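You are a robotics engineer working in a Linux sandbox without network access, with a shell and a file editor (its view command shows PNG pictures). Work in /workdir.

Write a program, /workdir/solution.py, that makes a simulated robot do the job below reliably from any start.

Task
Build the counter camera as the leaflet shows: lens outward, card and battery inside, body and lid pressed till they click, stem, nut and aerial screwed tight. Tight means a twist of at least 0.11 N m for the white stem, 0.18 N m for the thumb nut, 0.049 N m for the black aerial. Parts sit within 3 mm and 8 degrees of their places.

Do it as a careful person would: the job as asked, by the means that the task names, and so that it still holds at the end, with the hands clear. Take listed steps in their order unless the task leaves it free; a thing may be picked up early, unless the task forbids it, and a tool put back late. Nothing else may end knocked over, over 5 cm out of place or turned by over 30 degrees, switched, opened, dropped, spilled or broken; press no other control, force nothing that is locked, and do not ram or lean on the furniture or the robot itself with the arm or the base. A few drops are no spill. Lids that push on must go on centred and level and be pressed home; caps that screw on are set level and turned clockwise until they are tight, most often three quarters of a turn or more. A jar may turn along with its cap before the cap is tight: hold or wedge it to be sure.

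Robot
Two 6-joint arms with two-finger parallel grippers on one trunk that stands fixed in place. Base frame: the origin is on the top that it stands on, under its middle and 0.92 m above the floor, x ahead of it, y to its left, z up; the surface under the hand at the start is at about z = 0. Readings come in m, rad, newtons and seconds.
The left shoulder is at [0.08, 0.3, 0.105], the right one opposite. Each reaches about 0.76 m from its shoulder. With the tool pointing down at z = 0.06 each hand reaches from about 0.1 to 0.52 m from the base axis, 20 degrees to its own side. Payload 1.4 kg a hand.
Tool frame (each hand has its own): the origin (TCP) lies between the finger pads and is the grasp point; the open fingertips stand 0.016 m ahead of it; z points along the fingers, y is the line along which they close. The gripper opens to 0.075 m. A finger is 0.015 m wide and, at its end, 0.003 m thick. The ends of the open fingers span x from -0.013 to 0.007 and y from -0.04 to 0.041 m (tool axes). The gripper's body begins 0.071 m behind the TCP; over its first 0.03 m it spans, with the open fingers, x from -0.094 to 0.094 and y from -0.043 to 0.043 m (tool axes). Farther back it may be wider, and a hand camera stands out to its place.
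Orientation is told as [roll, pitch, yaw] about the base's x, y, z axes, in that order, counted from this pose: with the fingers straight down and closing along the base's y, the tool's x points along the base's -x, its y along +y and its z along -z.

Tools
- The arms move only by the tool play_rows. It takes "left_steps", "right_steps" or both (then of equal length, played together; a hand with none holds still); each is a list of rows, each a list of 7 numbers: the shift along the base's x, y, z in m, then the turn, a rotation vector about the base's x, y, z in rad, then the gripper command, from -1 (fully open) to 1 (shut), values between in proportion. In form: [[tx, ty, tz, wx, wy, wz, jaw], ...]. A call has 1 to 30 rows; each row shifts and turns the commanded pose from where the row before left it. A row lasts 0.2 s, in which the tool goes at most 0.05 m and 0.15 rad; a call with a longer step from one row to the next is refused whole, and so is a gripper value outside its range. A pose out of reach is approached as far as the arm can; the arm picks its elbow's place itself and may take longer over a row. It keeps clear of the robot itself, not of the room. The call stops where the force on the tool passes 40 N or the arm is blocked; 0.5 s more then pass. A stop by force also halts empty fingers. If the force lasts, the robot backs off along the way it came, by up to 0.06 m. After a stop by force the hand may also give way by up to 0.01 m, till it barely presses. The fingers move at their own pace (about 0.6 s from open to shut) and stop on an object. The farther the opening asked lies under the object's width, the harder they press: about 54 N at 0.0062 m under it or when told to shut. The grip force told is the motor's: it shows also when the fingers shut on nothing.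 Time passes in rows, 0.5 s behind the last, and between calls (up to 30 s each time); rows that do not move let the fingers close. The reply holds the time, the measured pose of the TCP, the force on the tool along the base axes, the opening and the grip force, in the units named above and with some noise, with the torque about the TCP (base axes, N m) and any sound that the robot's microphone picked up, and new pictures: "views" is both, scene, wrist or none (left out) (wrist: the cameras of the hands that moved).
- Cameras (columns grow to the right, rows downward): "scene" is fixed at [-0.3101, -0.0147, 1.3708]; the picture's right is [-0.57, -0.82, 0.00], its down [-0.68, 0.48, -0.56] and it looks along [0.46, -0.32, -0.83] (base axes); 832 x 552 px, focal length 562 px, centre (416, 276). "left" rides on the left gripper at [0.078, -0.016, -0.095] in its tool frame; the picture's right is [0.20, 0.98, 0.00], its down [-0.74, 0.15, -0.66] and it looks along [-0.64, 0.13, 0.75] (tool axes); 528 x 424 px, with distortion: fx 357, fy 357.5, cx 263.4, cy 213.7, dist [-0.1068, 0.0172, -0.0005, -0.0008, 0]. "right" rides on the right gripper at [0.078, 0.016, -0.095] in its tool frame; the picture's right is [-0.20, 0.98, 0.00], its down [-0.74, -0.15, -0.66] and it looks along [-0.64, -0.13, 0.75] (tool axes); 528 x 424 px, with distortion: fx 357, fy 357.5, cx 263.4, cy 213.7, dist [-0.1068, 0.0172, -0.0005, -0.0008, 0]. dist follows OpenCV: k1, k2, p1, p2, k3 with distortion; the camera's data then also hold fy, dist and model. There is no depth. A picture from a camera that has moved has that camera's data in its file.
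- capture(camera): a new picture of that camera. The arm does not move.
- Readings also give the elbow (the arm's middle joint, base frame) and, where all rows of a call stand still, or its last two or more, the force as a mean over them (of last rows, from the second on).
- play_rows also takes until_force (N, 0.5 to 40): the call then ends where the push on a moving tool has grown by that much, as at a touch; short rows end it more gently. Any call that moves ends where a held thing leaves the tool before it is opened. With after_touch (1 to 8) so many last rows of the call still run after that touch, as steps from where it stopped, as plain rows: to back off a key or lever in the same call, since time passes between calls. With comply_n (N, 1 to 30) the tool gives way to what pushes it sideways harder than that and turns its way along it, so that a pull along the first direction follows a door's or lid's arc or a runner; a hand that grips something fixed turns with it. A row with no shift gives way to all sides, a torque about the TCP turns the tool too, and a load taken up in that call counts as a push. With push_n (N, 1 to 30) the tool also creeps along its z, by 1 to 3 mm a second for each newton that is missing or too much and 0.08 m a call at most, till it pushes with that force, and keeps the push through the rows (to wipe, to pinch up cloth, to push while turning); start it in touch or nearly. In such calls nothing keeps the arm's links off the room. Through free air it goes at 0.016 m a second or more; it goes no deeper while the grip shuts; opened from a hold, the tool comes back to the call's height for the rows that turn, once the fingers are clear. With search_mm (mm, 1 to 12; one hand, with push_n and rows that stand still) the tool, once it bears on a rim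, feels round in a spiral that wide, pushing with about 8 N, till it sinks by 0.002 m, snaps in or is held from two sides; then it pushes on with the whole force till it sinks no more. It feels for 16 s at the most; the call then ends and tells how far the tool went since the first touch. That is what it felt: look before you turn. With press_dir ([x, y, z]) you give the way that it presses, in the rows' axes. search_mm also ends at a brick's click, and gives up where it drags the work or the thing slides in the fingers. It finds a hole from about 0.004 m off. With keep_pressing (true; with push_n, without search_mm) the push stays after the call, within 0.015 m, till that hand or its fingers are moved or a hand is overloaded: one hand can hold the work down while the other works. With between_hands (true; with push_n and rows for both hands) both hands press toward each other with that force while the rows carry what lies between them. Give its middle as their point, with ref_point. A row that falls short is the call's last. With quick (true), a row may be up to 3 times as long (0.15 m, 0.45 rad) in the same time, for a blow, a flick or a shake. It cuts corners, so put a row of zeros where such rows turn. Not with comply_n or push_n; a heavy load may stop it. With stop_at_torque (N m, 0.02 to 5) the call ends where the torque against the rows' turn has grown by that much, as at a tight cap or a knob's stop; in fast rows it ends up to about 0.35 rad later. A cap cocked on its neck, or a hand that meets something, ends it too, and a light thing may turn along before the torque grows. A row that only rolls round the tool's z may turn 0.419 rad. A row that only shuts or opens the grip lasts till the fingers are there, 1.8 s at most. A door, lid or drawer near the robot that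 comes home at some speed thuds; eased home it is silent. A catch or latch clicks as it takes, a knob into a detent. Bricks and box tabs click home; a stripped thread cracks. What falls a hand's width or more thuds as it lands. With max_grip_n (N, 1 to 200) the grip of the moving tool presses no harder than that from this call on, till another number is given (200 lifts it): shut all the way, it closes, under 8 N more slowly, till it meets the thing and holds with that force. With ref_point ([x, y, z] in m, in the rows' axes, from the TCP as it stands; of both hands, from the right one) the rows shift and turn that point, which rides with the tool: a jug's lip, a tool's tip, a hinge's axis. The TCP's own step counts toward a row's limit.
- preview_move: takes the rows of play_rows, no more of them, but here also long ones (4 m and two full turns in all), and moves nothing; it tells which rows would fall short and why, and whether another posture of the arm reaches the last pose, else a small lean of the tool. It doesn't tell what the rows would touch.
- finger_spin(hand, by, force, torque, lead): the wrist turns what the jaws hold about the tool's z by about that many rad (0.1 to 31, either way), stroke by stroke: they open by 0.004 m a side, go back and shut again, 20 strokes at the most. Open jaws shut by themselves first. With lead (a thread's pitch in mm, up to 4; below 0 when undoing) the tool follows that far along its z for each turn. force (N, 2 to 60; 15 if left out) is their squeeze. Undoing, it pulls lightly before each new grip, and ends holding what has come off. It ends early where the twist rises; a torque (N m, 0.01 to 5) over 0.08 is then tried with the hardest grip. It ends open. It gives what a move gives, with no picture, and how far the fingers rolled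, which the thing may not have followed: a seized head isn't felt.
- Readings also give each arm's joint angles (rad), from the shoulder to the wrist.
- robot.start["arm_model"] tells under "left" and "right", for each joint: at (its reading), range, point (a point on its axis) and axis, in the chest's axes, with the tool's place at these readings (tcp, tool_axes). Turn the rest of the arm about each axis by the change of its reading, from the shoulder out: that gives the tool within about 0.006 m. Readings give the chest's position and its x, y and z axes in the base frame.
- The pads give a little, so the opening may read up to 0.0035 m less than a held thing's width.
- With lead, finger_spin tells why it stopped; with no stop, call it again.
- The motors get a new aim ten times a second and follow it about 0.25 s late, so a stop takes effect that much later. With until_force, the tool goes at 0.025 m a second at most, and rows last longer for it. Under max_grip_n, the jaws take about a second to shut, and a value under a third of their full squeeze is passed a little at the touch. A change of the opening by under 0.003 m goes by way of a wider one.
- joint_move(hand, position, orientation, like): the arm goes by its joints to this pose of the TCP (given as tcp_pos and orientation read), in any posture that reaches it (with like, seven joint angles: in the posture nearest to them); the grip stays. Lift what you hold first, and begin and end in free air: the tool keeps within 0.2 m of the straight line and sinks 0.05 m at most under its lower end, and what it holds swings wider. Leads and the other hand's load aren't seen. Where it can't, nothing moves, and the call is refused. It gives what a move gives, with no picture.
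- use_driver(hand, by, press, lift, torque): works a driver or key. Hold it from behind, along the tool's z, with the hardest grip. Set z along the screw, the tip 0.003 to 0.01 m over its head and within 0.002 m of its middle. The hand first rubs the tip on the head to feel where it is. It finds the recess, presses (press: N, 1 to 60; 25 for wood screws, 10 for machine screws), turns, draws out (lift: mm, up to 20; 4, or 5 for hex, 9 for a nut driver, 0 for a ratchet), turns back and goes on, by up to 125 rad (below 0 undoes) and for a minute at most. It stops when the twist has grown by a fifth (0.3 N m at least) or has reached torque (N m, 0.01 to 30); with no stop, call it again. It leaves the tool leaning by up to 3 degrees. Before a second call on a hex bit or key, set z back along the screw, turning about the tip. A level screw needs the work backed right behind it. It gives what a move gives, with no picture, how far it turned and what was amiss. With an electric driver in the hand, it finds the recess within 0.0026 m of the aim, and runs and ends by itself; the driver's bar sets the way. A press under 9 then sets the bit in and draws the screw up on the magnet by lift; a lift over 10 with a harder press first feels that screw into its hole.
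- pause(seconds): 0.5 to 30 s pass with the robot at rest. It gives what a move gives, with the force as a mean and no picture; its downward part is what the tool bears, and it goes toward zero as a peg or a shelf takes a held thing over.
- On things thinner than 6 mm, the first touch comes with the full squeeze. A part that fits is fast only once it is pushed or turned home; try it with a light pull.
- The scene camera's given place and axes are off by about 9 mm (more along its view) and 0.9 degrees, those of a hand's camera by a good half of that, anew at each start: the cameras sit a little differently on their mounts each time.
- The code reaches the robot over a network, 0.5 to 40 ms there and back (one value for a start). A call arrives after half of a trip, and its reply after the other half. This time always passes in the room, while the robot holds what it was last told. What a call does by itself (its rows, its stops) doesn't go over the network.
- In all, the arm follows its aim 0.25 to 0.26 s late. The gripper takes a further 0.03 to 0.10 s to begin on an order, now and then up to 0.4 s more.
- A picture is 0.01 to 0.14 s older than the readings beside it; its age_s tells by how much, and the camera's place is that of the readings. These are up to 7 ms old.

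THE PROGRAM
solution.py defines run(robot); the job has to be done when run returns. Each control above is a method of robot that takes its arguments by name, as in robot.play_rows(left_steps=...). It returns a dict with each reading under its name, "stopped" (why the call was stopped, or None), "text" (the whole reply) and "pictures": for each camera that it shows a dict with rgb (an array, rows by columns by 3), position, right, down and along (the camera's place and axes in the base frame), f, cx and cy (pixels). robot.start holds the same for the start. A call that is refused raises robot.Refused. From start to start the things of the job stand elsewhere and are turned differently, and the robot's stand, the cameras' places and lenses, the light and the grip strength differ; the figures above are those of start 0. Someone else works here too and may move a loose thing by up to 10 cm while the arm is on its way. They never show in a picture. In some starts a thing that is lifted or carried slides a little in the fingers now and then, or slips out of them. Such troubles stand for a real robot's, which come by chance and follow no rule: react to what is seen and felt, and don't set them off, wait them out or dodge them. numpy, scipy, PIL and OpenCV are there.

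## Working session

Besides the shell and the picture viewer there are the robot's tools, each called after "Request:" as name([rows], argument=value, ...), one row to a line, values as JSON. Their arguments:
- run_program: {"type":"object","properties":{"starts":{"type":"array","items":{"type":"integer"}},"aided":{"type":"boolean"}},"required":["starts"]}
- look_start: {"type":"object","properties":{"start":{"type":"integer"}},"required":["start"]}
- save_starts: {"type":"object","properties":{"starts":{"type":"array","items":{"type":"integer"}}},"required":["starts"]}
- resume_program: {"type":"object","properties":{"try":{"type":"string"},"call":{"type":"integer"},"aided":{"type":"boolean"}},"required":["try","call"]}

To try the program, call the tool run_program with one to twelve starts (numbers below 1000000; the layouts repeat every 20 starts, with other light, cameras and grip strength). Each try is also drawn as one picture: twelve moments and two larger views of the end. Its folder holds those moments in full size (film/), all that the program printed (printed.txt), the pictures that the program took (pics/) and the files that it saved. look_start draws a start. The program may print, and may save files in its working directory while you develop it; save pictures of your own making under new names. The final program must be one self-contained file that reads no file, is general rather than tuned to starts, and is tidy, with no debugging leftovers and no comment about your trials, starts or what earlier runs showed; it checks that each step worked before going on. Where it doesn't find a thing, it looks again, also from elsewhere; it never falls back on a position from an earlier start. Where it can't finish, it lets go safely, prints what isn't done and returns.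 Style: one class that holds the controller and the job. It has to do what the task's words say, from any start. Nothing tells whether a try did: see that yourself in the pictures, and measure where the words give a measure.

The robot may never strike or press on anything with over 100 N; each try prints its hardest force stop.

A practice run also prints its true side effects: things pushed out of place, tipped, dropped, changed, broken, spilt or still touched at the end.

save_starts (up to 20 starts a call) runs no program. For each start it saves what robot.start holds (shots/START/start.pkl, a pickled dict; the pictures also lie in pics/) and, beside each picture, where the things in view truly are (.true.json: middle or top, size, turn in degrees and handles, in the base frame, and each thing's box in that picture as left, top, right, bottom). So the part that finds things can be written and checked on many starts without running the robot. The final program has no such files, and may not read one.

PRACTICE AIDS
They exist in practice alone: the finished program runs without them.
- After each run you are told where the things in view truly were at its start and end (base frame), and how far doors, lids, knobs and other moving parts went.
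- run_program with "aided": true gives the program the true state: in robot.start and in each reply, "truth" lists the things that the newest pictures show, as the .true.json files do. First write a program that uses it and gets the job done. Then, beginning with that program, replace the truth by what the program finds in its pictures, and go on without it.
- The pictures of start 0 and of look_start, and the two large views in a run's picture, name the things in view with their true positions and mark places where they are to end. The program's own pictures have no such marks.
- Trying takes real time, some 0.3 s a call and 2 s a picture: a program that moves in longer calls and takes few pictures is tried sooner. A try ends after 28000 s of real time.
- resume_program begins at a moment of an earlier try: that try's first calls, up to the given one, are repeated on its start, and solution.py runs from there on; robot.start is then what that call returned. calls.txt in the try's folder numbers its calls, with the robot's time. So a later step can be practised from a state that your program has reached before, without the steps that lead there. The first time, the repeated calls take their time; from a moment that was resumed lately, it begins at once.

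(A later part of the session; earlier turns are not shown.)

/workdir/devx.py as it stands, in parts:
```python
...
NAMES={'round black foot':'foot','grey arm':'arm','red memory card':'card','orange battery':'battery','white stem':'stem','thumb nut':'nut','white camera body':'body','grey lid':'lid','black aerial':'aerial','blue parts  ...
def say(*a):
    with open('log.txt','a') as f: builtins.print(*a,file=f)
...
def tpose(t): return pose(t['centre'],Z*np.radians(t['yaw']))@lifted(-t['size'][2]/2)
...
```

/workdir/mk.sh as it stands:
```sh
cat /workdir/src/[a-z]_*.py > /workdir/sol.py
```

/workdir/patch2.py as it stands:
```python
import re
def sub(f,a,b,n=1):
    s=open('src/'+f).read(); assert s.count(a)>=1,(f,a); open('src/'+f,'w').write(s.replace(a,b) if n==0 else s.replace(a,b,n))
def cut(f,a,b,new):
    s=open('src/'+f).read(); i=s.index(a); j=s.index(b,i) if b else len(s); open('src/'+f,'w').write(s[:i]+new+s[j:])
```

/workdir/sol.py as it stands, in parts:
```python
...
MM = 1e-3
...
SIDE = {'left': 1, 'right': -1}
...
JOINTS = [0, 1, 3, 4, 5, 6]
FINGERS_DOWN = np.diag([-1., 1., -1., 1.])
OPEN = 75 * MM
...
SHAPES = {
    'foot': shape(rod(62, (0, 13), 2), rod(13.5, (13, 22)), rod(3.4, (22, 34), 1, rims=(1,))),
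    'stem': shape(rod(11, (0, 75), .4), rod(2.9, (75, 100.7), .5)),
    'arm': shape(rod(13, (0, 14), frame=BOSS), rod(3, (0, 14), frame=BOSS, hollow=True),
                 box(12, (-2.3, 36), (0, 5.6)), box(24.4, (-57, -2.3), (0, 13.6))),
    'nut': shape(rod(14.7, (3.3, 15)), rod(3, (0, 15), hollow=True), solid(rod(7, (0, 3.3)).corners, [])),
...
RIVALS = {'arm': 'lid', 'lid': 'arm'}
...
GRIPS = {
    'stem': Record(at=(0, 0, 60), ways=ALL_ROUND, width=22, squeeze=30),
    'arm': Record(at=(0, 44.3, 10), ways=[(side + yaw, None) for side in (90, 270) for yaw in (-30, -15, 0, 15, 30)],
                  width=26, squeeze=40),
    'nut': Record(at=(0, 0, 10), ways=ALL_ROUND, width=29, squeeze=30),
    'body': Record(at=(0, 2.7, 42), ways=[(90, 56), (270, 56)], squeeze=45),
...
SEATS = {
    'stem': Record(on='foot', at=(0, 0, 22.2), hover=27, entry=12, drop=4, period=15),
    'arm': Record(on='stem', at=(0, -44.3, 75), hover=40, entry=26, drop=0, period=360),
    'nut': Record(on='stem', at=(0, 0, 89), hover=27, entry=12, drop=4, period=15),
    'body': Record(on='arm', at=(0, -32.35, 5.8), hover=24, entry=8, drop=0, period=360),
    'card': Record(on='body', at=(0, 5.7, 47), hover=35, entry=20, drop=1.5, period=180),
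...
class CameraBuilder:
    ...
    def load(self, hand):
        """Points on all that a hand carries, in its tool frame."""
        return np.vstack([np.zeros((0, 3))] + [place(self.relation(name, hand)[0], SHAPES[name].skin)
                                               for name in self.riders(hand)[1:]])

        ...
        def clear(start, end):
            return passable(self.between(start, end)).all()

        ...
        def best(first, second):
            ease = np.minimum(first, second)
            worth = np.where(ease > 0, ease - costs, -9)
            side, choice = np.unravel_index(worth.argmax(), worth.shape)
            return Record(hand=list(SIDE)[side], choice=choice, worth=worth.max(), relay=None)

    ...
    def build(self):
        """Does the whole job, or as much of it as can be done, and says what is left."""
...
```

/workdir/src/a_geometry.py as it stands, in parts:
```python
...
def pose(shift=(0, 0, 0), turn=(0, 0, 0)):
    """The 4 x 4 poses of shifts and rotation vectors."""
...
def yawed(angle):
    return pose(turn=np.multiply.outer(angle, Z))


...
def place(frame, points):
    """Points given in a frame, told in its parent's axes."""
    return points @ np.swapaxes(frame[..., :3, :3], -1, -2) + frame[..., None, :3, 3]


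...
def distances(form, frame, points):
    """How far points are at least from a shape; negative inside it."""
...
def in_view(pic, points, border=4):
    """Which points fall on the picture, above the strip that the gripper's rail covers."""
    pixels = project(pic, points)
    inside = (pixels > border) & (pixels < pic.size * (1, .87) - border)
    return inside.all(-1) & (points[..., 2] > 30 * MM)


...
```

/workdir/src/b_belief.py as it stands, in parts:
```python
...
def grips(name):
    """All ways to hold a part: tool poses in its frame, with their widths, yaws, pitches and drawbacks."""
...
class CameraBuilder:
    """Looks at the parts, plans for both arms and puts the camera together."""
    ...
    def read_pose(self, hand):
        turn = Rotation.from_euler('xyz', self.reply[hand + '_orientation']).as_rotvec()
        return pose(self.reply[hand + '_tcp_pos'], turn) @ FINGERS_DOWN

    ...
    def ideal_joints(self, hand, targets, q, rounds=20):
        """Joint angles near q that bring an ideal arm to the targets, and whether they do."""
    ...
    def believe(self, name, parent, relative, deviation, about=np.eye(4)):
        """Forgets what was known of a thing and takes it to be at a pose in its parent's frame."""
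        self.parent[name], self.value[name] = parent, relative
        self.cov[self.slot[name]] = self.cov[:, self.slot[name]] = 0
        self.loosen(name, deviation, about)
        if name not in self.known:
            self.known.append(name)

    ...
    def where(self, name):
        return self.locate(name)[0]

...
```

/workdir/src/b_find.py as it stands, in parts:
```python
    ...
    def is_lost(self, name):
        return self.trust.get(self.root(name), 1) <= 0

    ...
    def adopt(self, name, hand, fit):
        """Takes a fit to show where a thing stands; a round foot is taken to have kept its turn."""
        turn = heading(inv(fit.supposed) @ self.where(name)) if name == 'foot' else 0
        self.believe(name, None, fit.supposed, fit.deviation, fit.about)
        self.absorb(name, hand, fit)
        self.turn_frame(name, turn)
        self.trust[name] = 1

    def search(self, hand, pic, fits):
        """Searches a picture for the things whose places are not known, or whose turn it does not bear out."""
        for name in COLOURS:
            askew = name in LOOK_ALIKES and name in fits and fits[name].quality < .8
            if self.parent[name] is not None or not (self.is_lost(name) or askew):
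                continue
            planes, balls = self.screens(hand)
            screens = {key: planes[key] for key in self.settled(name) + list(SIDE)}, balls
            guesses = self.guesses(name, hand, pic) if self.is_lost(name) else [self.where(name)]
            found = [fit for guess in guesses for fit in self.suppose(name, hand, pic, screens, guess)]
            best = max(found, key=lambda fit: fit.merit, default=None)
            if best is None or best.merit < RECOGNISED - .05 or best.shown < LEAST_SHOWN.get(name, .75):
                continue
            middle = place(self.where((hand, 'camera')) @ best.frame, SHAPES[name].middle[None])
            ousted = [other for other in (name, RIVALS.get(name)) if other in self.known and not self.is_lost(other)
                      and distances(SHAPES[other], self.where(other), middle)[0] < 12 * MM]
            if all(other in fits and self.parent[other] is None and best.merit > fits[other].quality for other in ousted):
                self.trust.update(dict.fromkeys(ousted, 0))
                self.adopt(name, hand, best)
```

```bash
            s.n+=1;say('#%d'%s.n,'REFUSED',tool,str(e)[:200]);raise
        s.n+=1;s.t=r.get('t',s.t)
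        for o in r.get('truth',[]):
            if o['name'] in NAMES:s.truth={**s.truth,NAMES[o['name']]:o}
        if tool=='capture':return r
        extra=[l for l in r['text'].split('\n') if l.strip() and not any(l.startswith(a) for a in('t:','left_','right_','chest','left joints','right joints'))]
        hs=[h for h in SIDE if h+'_steps' in k or k.get('hand')==h]
        o={a:(round(float(b),3) if isinstance(b,float) else b) for a,b in k.items() if 'steps' not in a and a not in('hand','position','orientation','like','press_dir')}
        ex=' | '.join(extra).replace('the commanded pose is now the measured one','cm').replace('stopped in row','STOP').replace(' hand)',')')[:300]
        say('#%d'%s.n,'t%.0f'%s.t,tool[:4],*['%s n%d %s F%s M%.2f w%.1f g%.0f'%(h[0],len(k.get(h+'_steps',[])),place(s.where(h),PAD[None])[0]*1e3,np.array(r[h+'_contact_force']).round(),r[h+'_torque'][2],r[h+'_width']*1e3,r[h+'_gripper_force']) for h in hs if h+'_torque' in r],o or '',ex)
        if 'heard' in r['text']:say('HEARD',s.n,re.findall('heard: (.*)',r['text']),s.latches)
        return r
    def study(s,h,pic):
        f=super().study(h,pic)
        say('#%d'%s.n,'  look',h[0],' '.join('%s:%d/%d/%d%s'%(k[:4],v.count,v.quality*100,v.surprise,('w' if v.wide else '')+('' if v.good else '!')) for k,v in f.items()))
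        if s.pics:
            im=cv2.resize(pic.rgb[...,::-1],None,fx=2,fy=2,interpolation=cv2.INTER_CUBIC);im=cv2.LUT(im,(255*(np.arange(256)/255.)**.75).astype(np.uint8))
            for k,v in f.items():
                for (a,b),hit in zip(v.seen.pixels*2+.5,v.hits):cv2.circle(im,(int(a*8),int(b*8)),9,((0,255,0) if v.good else (0,255,255)) if hit else (0,0,255),-1,cv2.LINE_AA,3)
            cv2.imwrite('ov_%03d.jpg'%s.n,im[::-1,::-1],[1,75])
        return f
    def adopt(s,name,hand,fit):
        super().adopt(name,hand,fit);say('ADOPT',s.n,s.tell(name),'merit %.2f'%fit.merit)
    def tell(s,k):
        T=s.where(k);o=s.truth.get(k);c=place(T,SHAPES[k].middle[None]*(0,0,1))[0]
        return '%s %s y%.0f t%.0f'%(k,(c*1e3).round().astype(int),heading(T)/DEG,np.arccos(min(T[2,2],1))/DEG)+(' | true %s %s %s'%([round(v*1e3) for v in o['centre']],o['yaw'],o['tilt']) if o else '')
    def snapshot(s,tag):
        pickle.dump({k:v for k,v in s.__dict__.items() if k!='robot' and k!='lens'},open('snap_%s.pkl'%tag,'wb'));say('=== snapshot',tag,'call',s.n,'t%.0f'%s.t,'cpu%.0f'%time.process_time())
    @classmethod
    def restore(c,robot,path):
        s=c.__new__(c);s.__dict__.update(pickle.load(open(path,'rb')));s.robot=robot
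        s.lens=picture(pickle.load(open('/workdir/shots/0/start.pkl','rb'))['pictures']['left']);return s
    def survey(s):
        super().survey()
        for k in s.known:say('   ',s.tell(k),'trust',s.trust[k])
    def assemble(s,name):
        s.snapshot(name);super().assemble(name);say('DONE',s.tell(name),'rise %.1f'%(s.rise(name)*1e3))
    def choose_bearing(s):
        super().choose_bearing();say('bearing %.0f'%(heading(s.where('stem'))/DEG))
    def pick(s,h,name,k):
        g=grips(name);say('PICK',s.n,h,name,'yaw %.0f pitch %.0f'%(g.yaws[k]/DEG,g.pitches[k]/DEG));super().pick(h,name,k)
    def feel_in(s,h):
        n=s.arms[h].holds;m=gap(s.seat(n),s.where(n))*1e3;k=s.n;r=super().feel_in(h);say('FEEL',k,n,m,r,s.n-k,'->',gap(s.seat(n),s.where(n))[:3]*1e3);return r
    def stroke(s,name,plan,q):
        r=super().stroke(name,plan,q);say('stroke',s.n,name,len(plan.tools),r,'sq%.0f rise %.1f'%(q,s.rise(name)*1e3),'foot',s.truth.get('foot',{}).get('yaw'));return r
    def back_off(s):
        s.snapshot('back%d'%s.n);super().back_off()
    def carry_on(s):
        try:
            for name in SEATS:
                if name not in s.done:s.assemble(name)
            _print('The camera is built.')
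        except RuntimeError as e:_print('Giving up',e,s.done)
        s.stand_back()
def guard(f):
    def run(robot):
        try:f(robot)
        except BaseException:say(traceback.format_exc());builtins.print('EXC',traceback.format_exc()[-300:])
    return run
EOF
cat > solution.py <<'EOF'
import sys; sys.path.insert(0,'/workdir')
from devx import *
@guard
def run(robot):
    Dev(robot).build()
EOF
sh mk.sh; export OMP_NUM_THREADS=1; python3 -m pyflakes sol.py 2>/dev/null | head; (timeout 280 python3 det.py 2 0 8 9 > v/detA.txt 2>&1 &  timeout 280 python3 det.py 2 12 16 23 > v/detB.txt 2>&1; wait); cat v/detA.txt v/detB.txt | cut -c1-420; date
```

```text
0 0 views 21 t35 0:foot 0:stem 1:bloc 1:batt 1:nut 2:card 5:boar 5:arm 5:aeri 8:leaf 13:body 17:lid | open [] wrong []
0 1 views 30 t36 0:bloc 0:body 0:nut 0:card 4:foot 4:stem 5:boar 5:batt 9:lid(BAD d406 y13 m0.76 s1.00) 9:aeri 18:arm 22:boar 25:leaf | open ['leaflet'] wrong ['lid 411 26', 'arm 12 0']
8 0 views 30 t40 0:batt 0:aeri(BAD d256 y0 m0.66 s1.00) 2:bloc 2:card 3:boar 3:stem 3:arm 3:lid 4:nut 5:aeri 11:foot 11:body 25:leaf | open ['leaflet'] wrong ['aerial 13 0', 'stem 13 0', 'arm 12 0', 'nut 14 0', 'body 12 0', 'leaflet 12 0']
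8 1 views 17 t37 0:bloc 0:foot 1:arm 1:aeri 1:nut 2:leaf 4:batt 5:boar 5:stem 6:card 7:lid 15:body | open [] wrong []
9 0 views 30 t35 0:lid 1:bloc 1:body 1:batt 1:card 2:nut 5:stem 6:boar 8:arm 8:aeri 11:foot | open ['leaflet'] wrong []
9 1 views 10 t15 0:stem 0:arm 0:nut 1:bloc 1:batt 2:body 2:lid 2:card 5:leaf 5:foot 6:aeri 8:boar | open [] wrong ['leaflet 14 0']
12 0 views 30 t37 0:foot 1:lid 2:boar 2:stem 2:aeri 2:nut 3:arm 5:bloc 5:batt 5:card 15:boar 16:body | open ['leaflet'] wrong []
12 1 views 25 t39 0:nut 1:foot 1:lid 2:stem 2:arm 2:aeri 3:boar 6:bloc 11:batt 12:card 14:leaf 20:body | open [] wrong ['nut 12 0', 'foot 13 0', 'lid 13 0', 'stem 13 0', 'arm 13 0', 'aerial 13 0', 'board 12 0', 'block 13 0', 'battery 13 0', 'card 13 0', 'body 12 0']
16 0 views 28 t37 0:foot 0:stem 0:arm 0:aeri 0:nut 1:bloc 3:lid 5:body 8:card 10:batt 15:boar 26:leaf | open [] wrong ['leaflet 12 1']
16 1 views 23 t27 0:bloc 0:foot 0:batt 1:stem 1:aeri 1:nut 2:card 4:lid(BAD d142 y34 m0.75 s0.97) 6:arm 6:lid 9:body 15:boar 20:leaf | open [] wrong []
23 0 views 23 t22 0:lid 1:nut 2:stem 2:aeri 3:leaf 3:body 3:batt 5:arm 8:boar 9:boar 9:bloc 9:foot 10:card | open [] wrong []
23 1 views 13 t10 0:boar 0:bloc 0:foot 1:leaf 1:body 1:lid 1:batt 2:arm 3:stem 3:aeri 3:nut 8:card | open [] wrong ['leaflet 15 0']
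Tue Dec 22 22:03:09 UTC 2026
```

```bash
cd /workdir; export OMP_NUM_THREADS=1; cat > fake.py <<'EOF'
"""kinematic stand-in for the robot, to shake out errors before a real try"""
import sys,os,pickle,json
from devx import *
class Fake:
    class Refused(Exception):pass
    def __init__(s,n):
        s.start=pickle.load(open(f'/workdir/shots/{n}/start.pkl','rb'));s.st=dict(s.start);s.st['stopped']=None;s.st['text']='';s.m=CameraBuilder(s);T={}
        for c in['scene','left','right']:
            for t in json.load(open(f'/workdir/shots/{n}/pics/000_{c}.true.json'))['things']:T.setdefault(t['name'],t)
        def walk(o):
            if isinstance(o,dict):
                if 'name' in o:yield o
                else:
                    for v in o.values():yield from walk(v)
            elif isinstance(o,(list,tuple)):
                for v in o:yield from walk(v)
        f=f'/workdir/runs/005_start{n}/log.pkl'
        if os.path.exists(f):T={**{o['name']:o for o in walk(pickle.load(open(f,'rb')))},**T}
        s.T={NAMES[k]:v for k,v in T.items() if k in NAMES}
    def play_rows(s,**k):
        s.st=dict(s.st);s.m.reply=s.st;s.st['stopped']='torque' if 'stop_at_torque' in k else None
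        for h in SIDE:
            if h+'_steps' not in k:continue
            T=s.m.read_pose(h);q=np.array(s.st[h+'_joint angles'])[JOINTS];assert 0<len(k[h+'_steps'])<=30
            for r in k[h+'_steps']:
                assert norm(r[:3])<=.05 and norm(r[3:6])<=.15 and abs(r[6])<=1,r
                p=T[:3,3]+r[:3];T=pose(turn=r[3:6])@T;T[:3,3]=p;q,ok=s.m.ideal_joints(h,T,q);lo,hi=s.m.arms[h].limits
                if not ok or (q<lo).any() or (q>hi).any():say('FAKE limit',q*1e3)
            s.st[h+'_tcp_pos']=T[:3,3];s.st[h+'_orientation']=Rotation.from_matrix((T@FINGERS_DOWN)[:3,:3]).as_euler('xyz');s.st[h+'_joint angles']=np.insert(q,2,0);s.st[h+'_width']=max((1-r[6])*OPEN/2,s.held.get(h,0));s.st['t']+=.5+.2*len(k[h+'_steps'])
        return s.st
    held={}
    def capture(s,camera):return dict(pictures={camera:dict(s.start['pictures'][camera],rgb=s.start['pictures'][camera]['rgb']*0)},text='')
    def __getattr__(s,n):return lambda **k:s.st
class Blind(Dev):
    def look(s,*hands,searching=False):
        for h in hands*searching:
            back=inv(s.where((h,'camera')));new=[]
            for k,o in s.robot.T.items():
                p=place(back,np.array([o['centre']]) if k!='leaflet' else place(tpose(o)@yawed(0),np.array([[-.2,-.09,0]])))
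                if s.trust[k]<2 and in_view(s.lens,p,30)[0] and norm(p)<.42:
                    s.believe(k,None,tpose(o),(1,1,.3,2,2,5));s.trust[k]+=1;new.append(k)
            say('glance',h,new)
        return set(s.known)
    def grasp(s,h,name,choice):
        s.robot.held[h]=grips(name).widths[choice]-.001;super().grasp(h,name,choice)
    def let_go(s,h,*a):
        s.robot.held[h]=0;super().let_go(h,*a)
    def stroke(s,name,plan,q):
        s.robot.held[plan.hand]=GRIPS[name].width*MM;super().stroke(name,plan,q);s.robot.held[plan.hand]=0;s.value[name][2,3]=SEATS[name].at[2]*MM;return True
    def press(s,h,p,n):
        super().press(h,p,n);s.latches+=1 if n==1 else .5;return True
    def rearm(s,name,n):
        super().rearm(name,n);s.robot.held.clear()
if __name__=='__main__':
    d='/tmp/fk%s'%sys.argv[1];os.makedirs(d,exist_ok=True);os.chdir(d);open('log.txt','w');Blind(Fake(int(sys.argv[1]))).build()
EOF
for s in 12 0; do (timeout 500 python3 fake.py $s 2>&1 | tail -8; grep -v "^#" /tmp/fk$s/log.txt | cut -c1-130 | grep -v "^stroke\|^    ") > v/fk$s.txt & done; wait; cat v/fk12.txt; tail -40 v/fk0.txt
```

```text
The camera is built.
glance left ['stem', 'aerial', 'leaflet']
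glance left ['foot', 'card', 'lid', 'battery', 'block']
glance right ['card', 'battery', 'block']
glance right []
glance left ['foot', 'arm', 'nut', 'aerial', 'board', 'leaflet']
glance left ['arm', 'nut', 'board']
glance left ['stem']
glance right ['lid']
glance right ['body']
glance right ['body']
=== snapshot stem call 16 t33 cpu6
PICK 16 left stem yaw 30 pitch 20
glance left []
glance left []
FEEL 26 stem [-0. -0. 15. -0.  0. -0.] True 1 -> [-0. -0.  9.]
DONE stem [330  12  73] y-70 t0 rise 0.0
=== snapshot arm call 45 t90 cpu12
bearing -160
PICK 45 left arm yaw 75 pitch 20
glance left []
glance left []
FEEL 54 arm [ 0. -0. 29.  0.  0.  0.] True 1 -> [ 0. -0. 23.]
DONE arm [315  54 104] y-160 t0 rise 0.0
=== snapshot nut call 58 t109 cpu21
PICK 58 left nut yaw 105 pitch 20
glance left []
glance left []
FEEL 67 nut [ 0. -0. 15.  0.  0. -0.] True 1 -> [ 0. -0.  9.]
DONE nut [330  12 119] y-160 t0 rise 0.0
=== snapshot body call 87 t159 cpu27
PICK 87 right body yaw 270 pitch 40
glance right []
glance right []
FEEL 98 body [ 0.  0. 11. -0.  0. -0.] True 1 -> [0. 0. 5.]
DONE body [304  84 139] y-160 t0 rise 0.0
=== snapshot card call 109 t190 cpu30
PICK 109 right card yaw 180 pitch 40
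glance right []
glance right []
FEEL 119 card [ 0.  0. 23. -0.  0.  0.] True 1 -> [ 0.  0. 17.]
DONE card [306  79 167] y-160 t0 rise 1.5
=== snapshot battery call 123 t212 cpu34
PICK 123 left battery yaw 270 pitch 30
glance left []
glance left []
FEEL 134 battery [ 0.  -0.  47.5 -0.  -0.   0. ] True 1 -> [ 0.  -0.  41.5]
DONE battery [298  99 156] y-160 t0 rise 2.0
=== snapshot lid call 138 t242 cpu37
PICK 138 left lid yaw 90 pitch 30
glance left []
glance left []
FEEL 148 lid [ 0. -0.  9. -0. -0.  0.] True 1 -> [ 0. -0.  3.]
glance left []
glance left []
glance left []
PRINT Trying again: a latch did not take
=== snapshot back174 call 174 t287 cpu41
glance left []
DONE lid [301  92 177] y-160 t0 rise 2.0
=== snapshot aerial call 187 t298 cpu41
PICK 187 left aerial yaw 0 pitch 30
glance left []
glance left []
FEEL 196 aerial [ 0.  -0.  14.5 -0.  -0.  -0. ] True 1 -> [ 0.  -0.   8.5]
DONE aerial [314  56 208] y-160 t0 rise 0.0
PRINT The camera is built.
=== snapshot body call 88 t161 cpu26
PICK 88 right body yaw 90 pitch 30
glance right []
glance right []
FEEL 99 body [ 0. -0. 11.  0.  0.  0.] True 1 -> [ 0. -0.  5.]
DONE body [324  19 139] y-80 t0 rise 0.0
=== snapshot card call 110 t192 cpu29
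PICK 110 left card yaw 0 pitch 40
glance left []
glance left []
FEEL 121 card [-0. -0. 23. -0.  0.  0.] True 1 -> [-0. -0. 17.]
DONE card [329  20 167] y-80 t0 rise 1.5
=== snapshot battery call 125 t221 cpu42
PICK 125 left battery yaw 270 pitch 40
glance left []
glance left []
PICK 134 left battery yaw 180 pitch 40
glance left []
glance left []
FEEL 144 battery [-0.  -0.  47.5 -0.  -0.   0. ] True 1 -> [-0.  -0.  41.5]
DONE battery [308  16 156] y-80 t0 rise 2.0
=== snapshot lid call 148 t259 cpu49
PICK 148 right lid yaw 0 pitch 40
glance right []
glance right []
FEEL 159 lid [ 0. -0.  9. -0.  0. -0.] True 1 -> [ 0. -0.  3.]
glance left []
glance right []
glance right []
PRINT Trying again: a latch did not take
=== snapshot back187 call 187 t312 cpu53
glance right []
DONE lid [315  17 178] y-80 t0 rise 2.0
=== snapshot aerial call 200 t324 cpu53
PICK 200 left aerial yaw 0 pitch 30
glance left []
glance left []
FEEL 210 aerial [-0.  -0.  14.5  0.  -0.   0. ] True 1 -> [-0.  -0.   8.5]
DONE aerial [353  24 208] y-80 t0 rise 0.0
PRINT The camera is built.
```

View /workdir/v/d0.png

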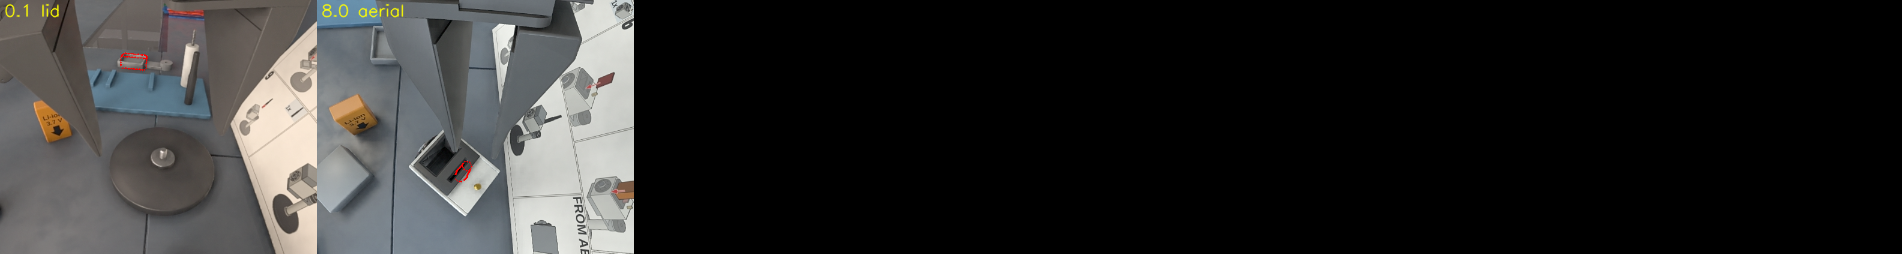

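```bash
cd /workdir; python3 - <<'EOF'
from patch2 import *
cut('b_find.py',"            middle = place(self.where((hand, 'camera')) @ best.frame",None,'''            points = place(self.where((hand, 'camera')) @ best.frame, SHAPES[name].inner)
            ousted = [other for other in (name, RIVALS.get(name)) if other in self.known and not self.is_lost(other)
                      and distances(SHAPES[other], self.where(other), points).min() < 0]
            if all(other in fits and self.parent[other] is None and best.merit > fits[other].quality for other in ousted):
                for other in ousted:
                    self.known.remove(other)
                    self.trust[other] = 0
                self.adopt(name, hand, best)
''')
EOF
sh mk.sh; cat > rep.sh <<'EOF'
#!/bin/sh
# short digest of runs: rep.sh NNN
for d in runs/$1*; do echo "== $d: $(grep -c ADOPT $d/log.txt) adopt; $(grep snapshot $d/log.txt | grep -v back | awk '{printf "%s@%s ",$3,$5}') $(grep snapshot $d/log.txt | tail -1 | awk '{print $6,$7}')"; grep -A1 "PRINT\|Error" $d/log.txt | grep -v "^--\|^#" | sed 's/PRINT Trying again: //; s/=== snapshot back[0-9]* call/@/; s/ t[0-9]* cpu[0-9]*//' | tr '\n' ' ' | cut -c1-700; echo; grep HEARD $d/log.txt | sed "s/HEARD //; s/[][']//g" | tr '\n' ';'; echo; done
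EOF
chmod +x rep.sh; python3 -c "import sol"; free -m
```

```text
               total        used        free      shared  buff/cache   available
Mem:            3984         329        3440          13         436        3655
Swap:              0           0           0
```

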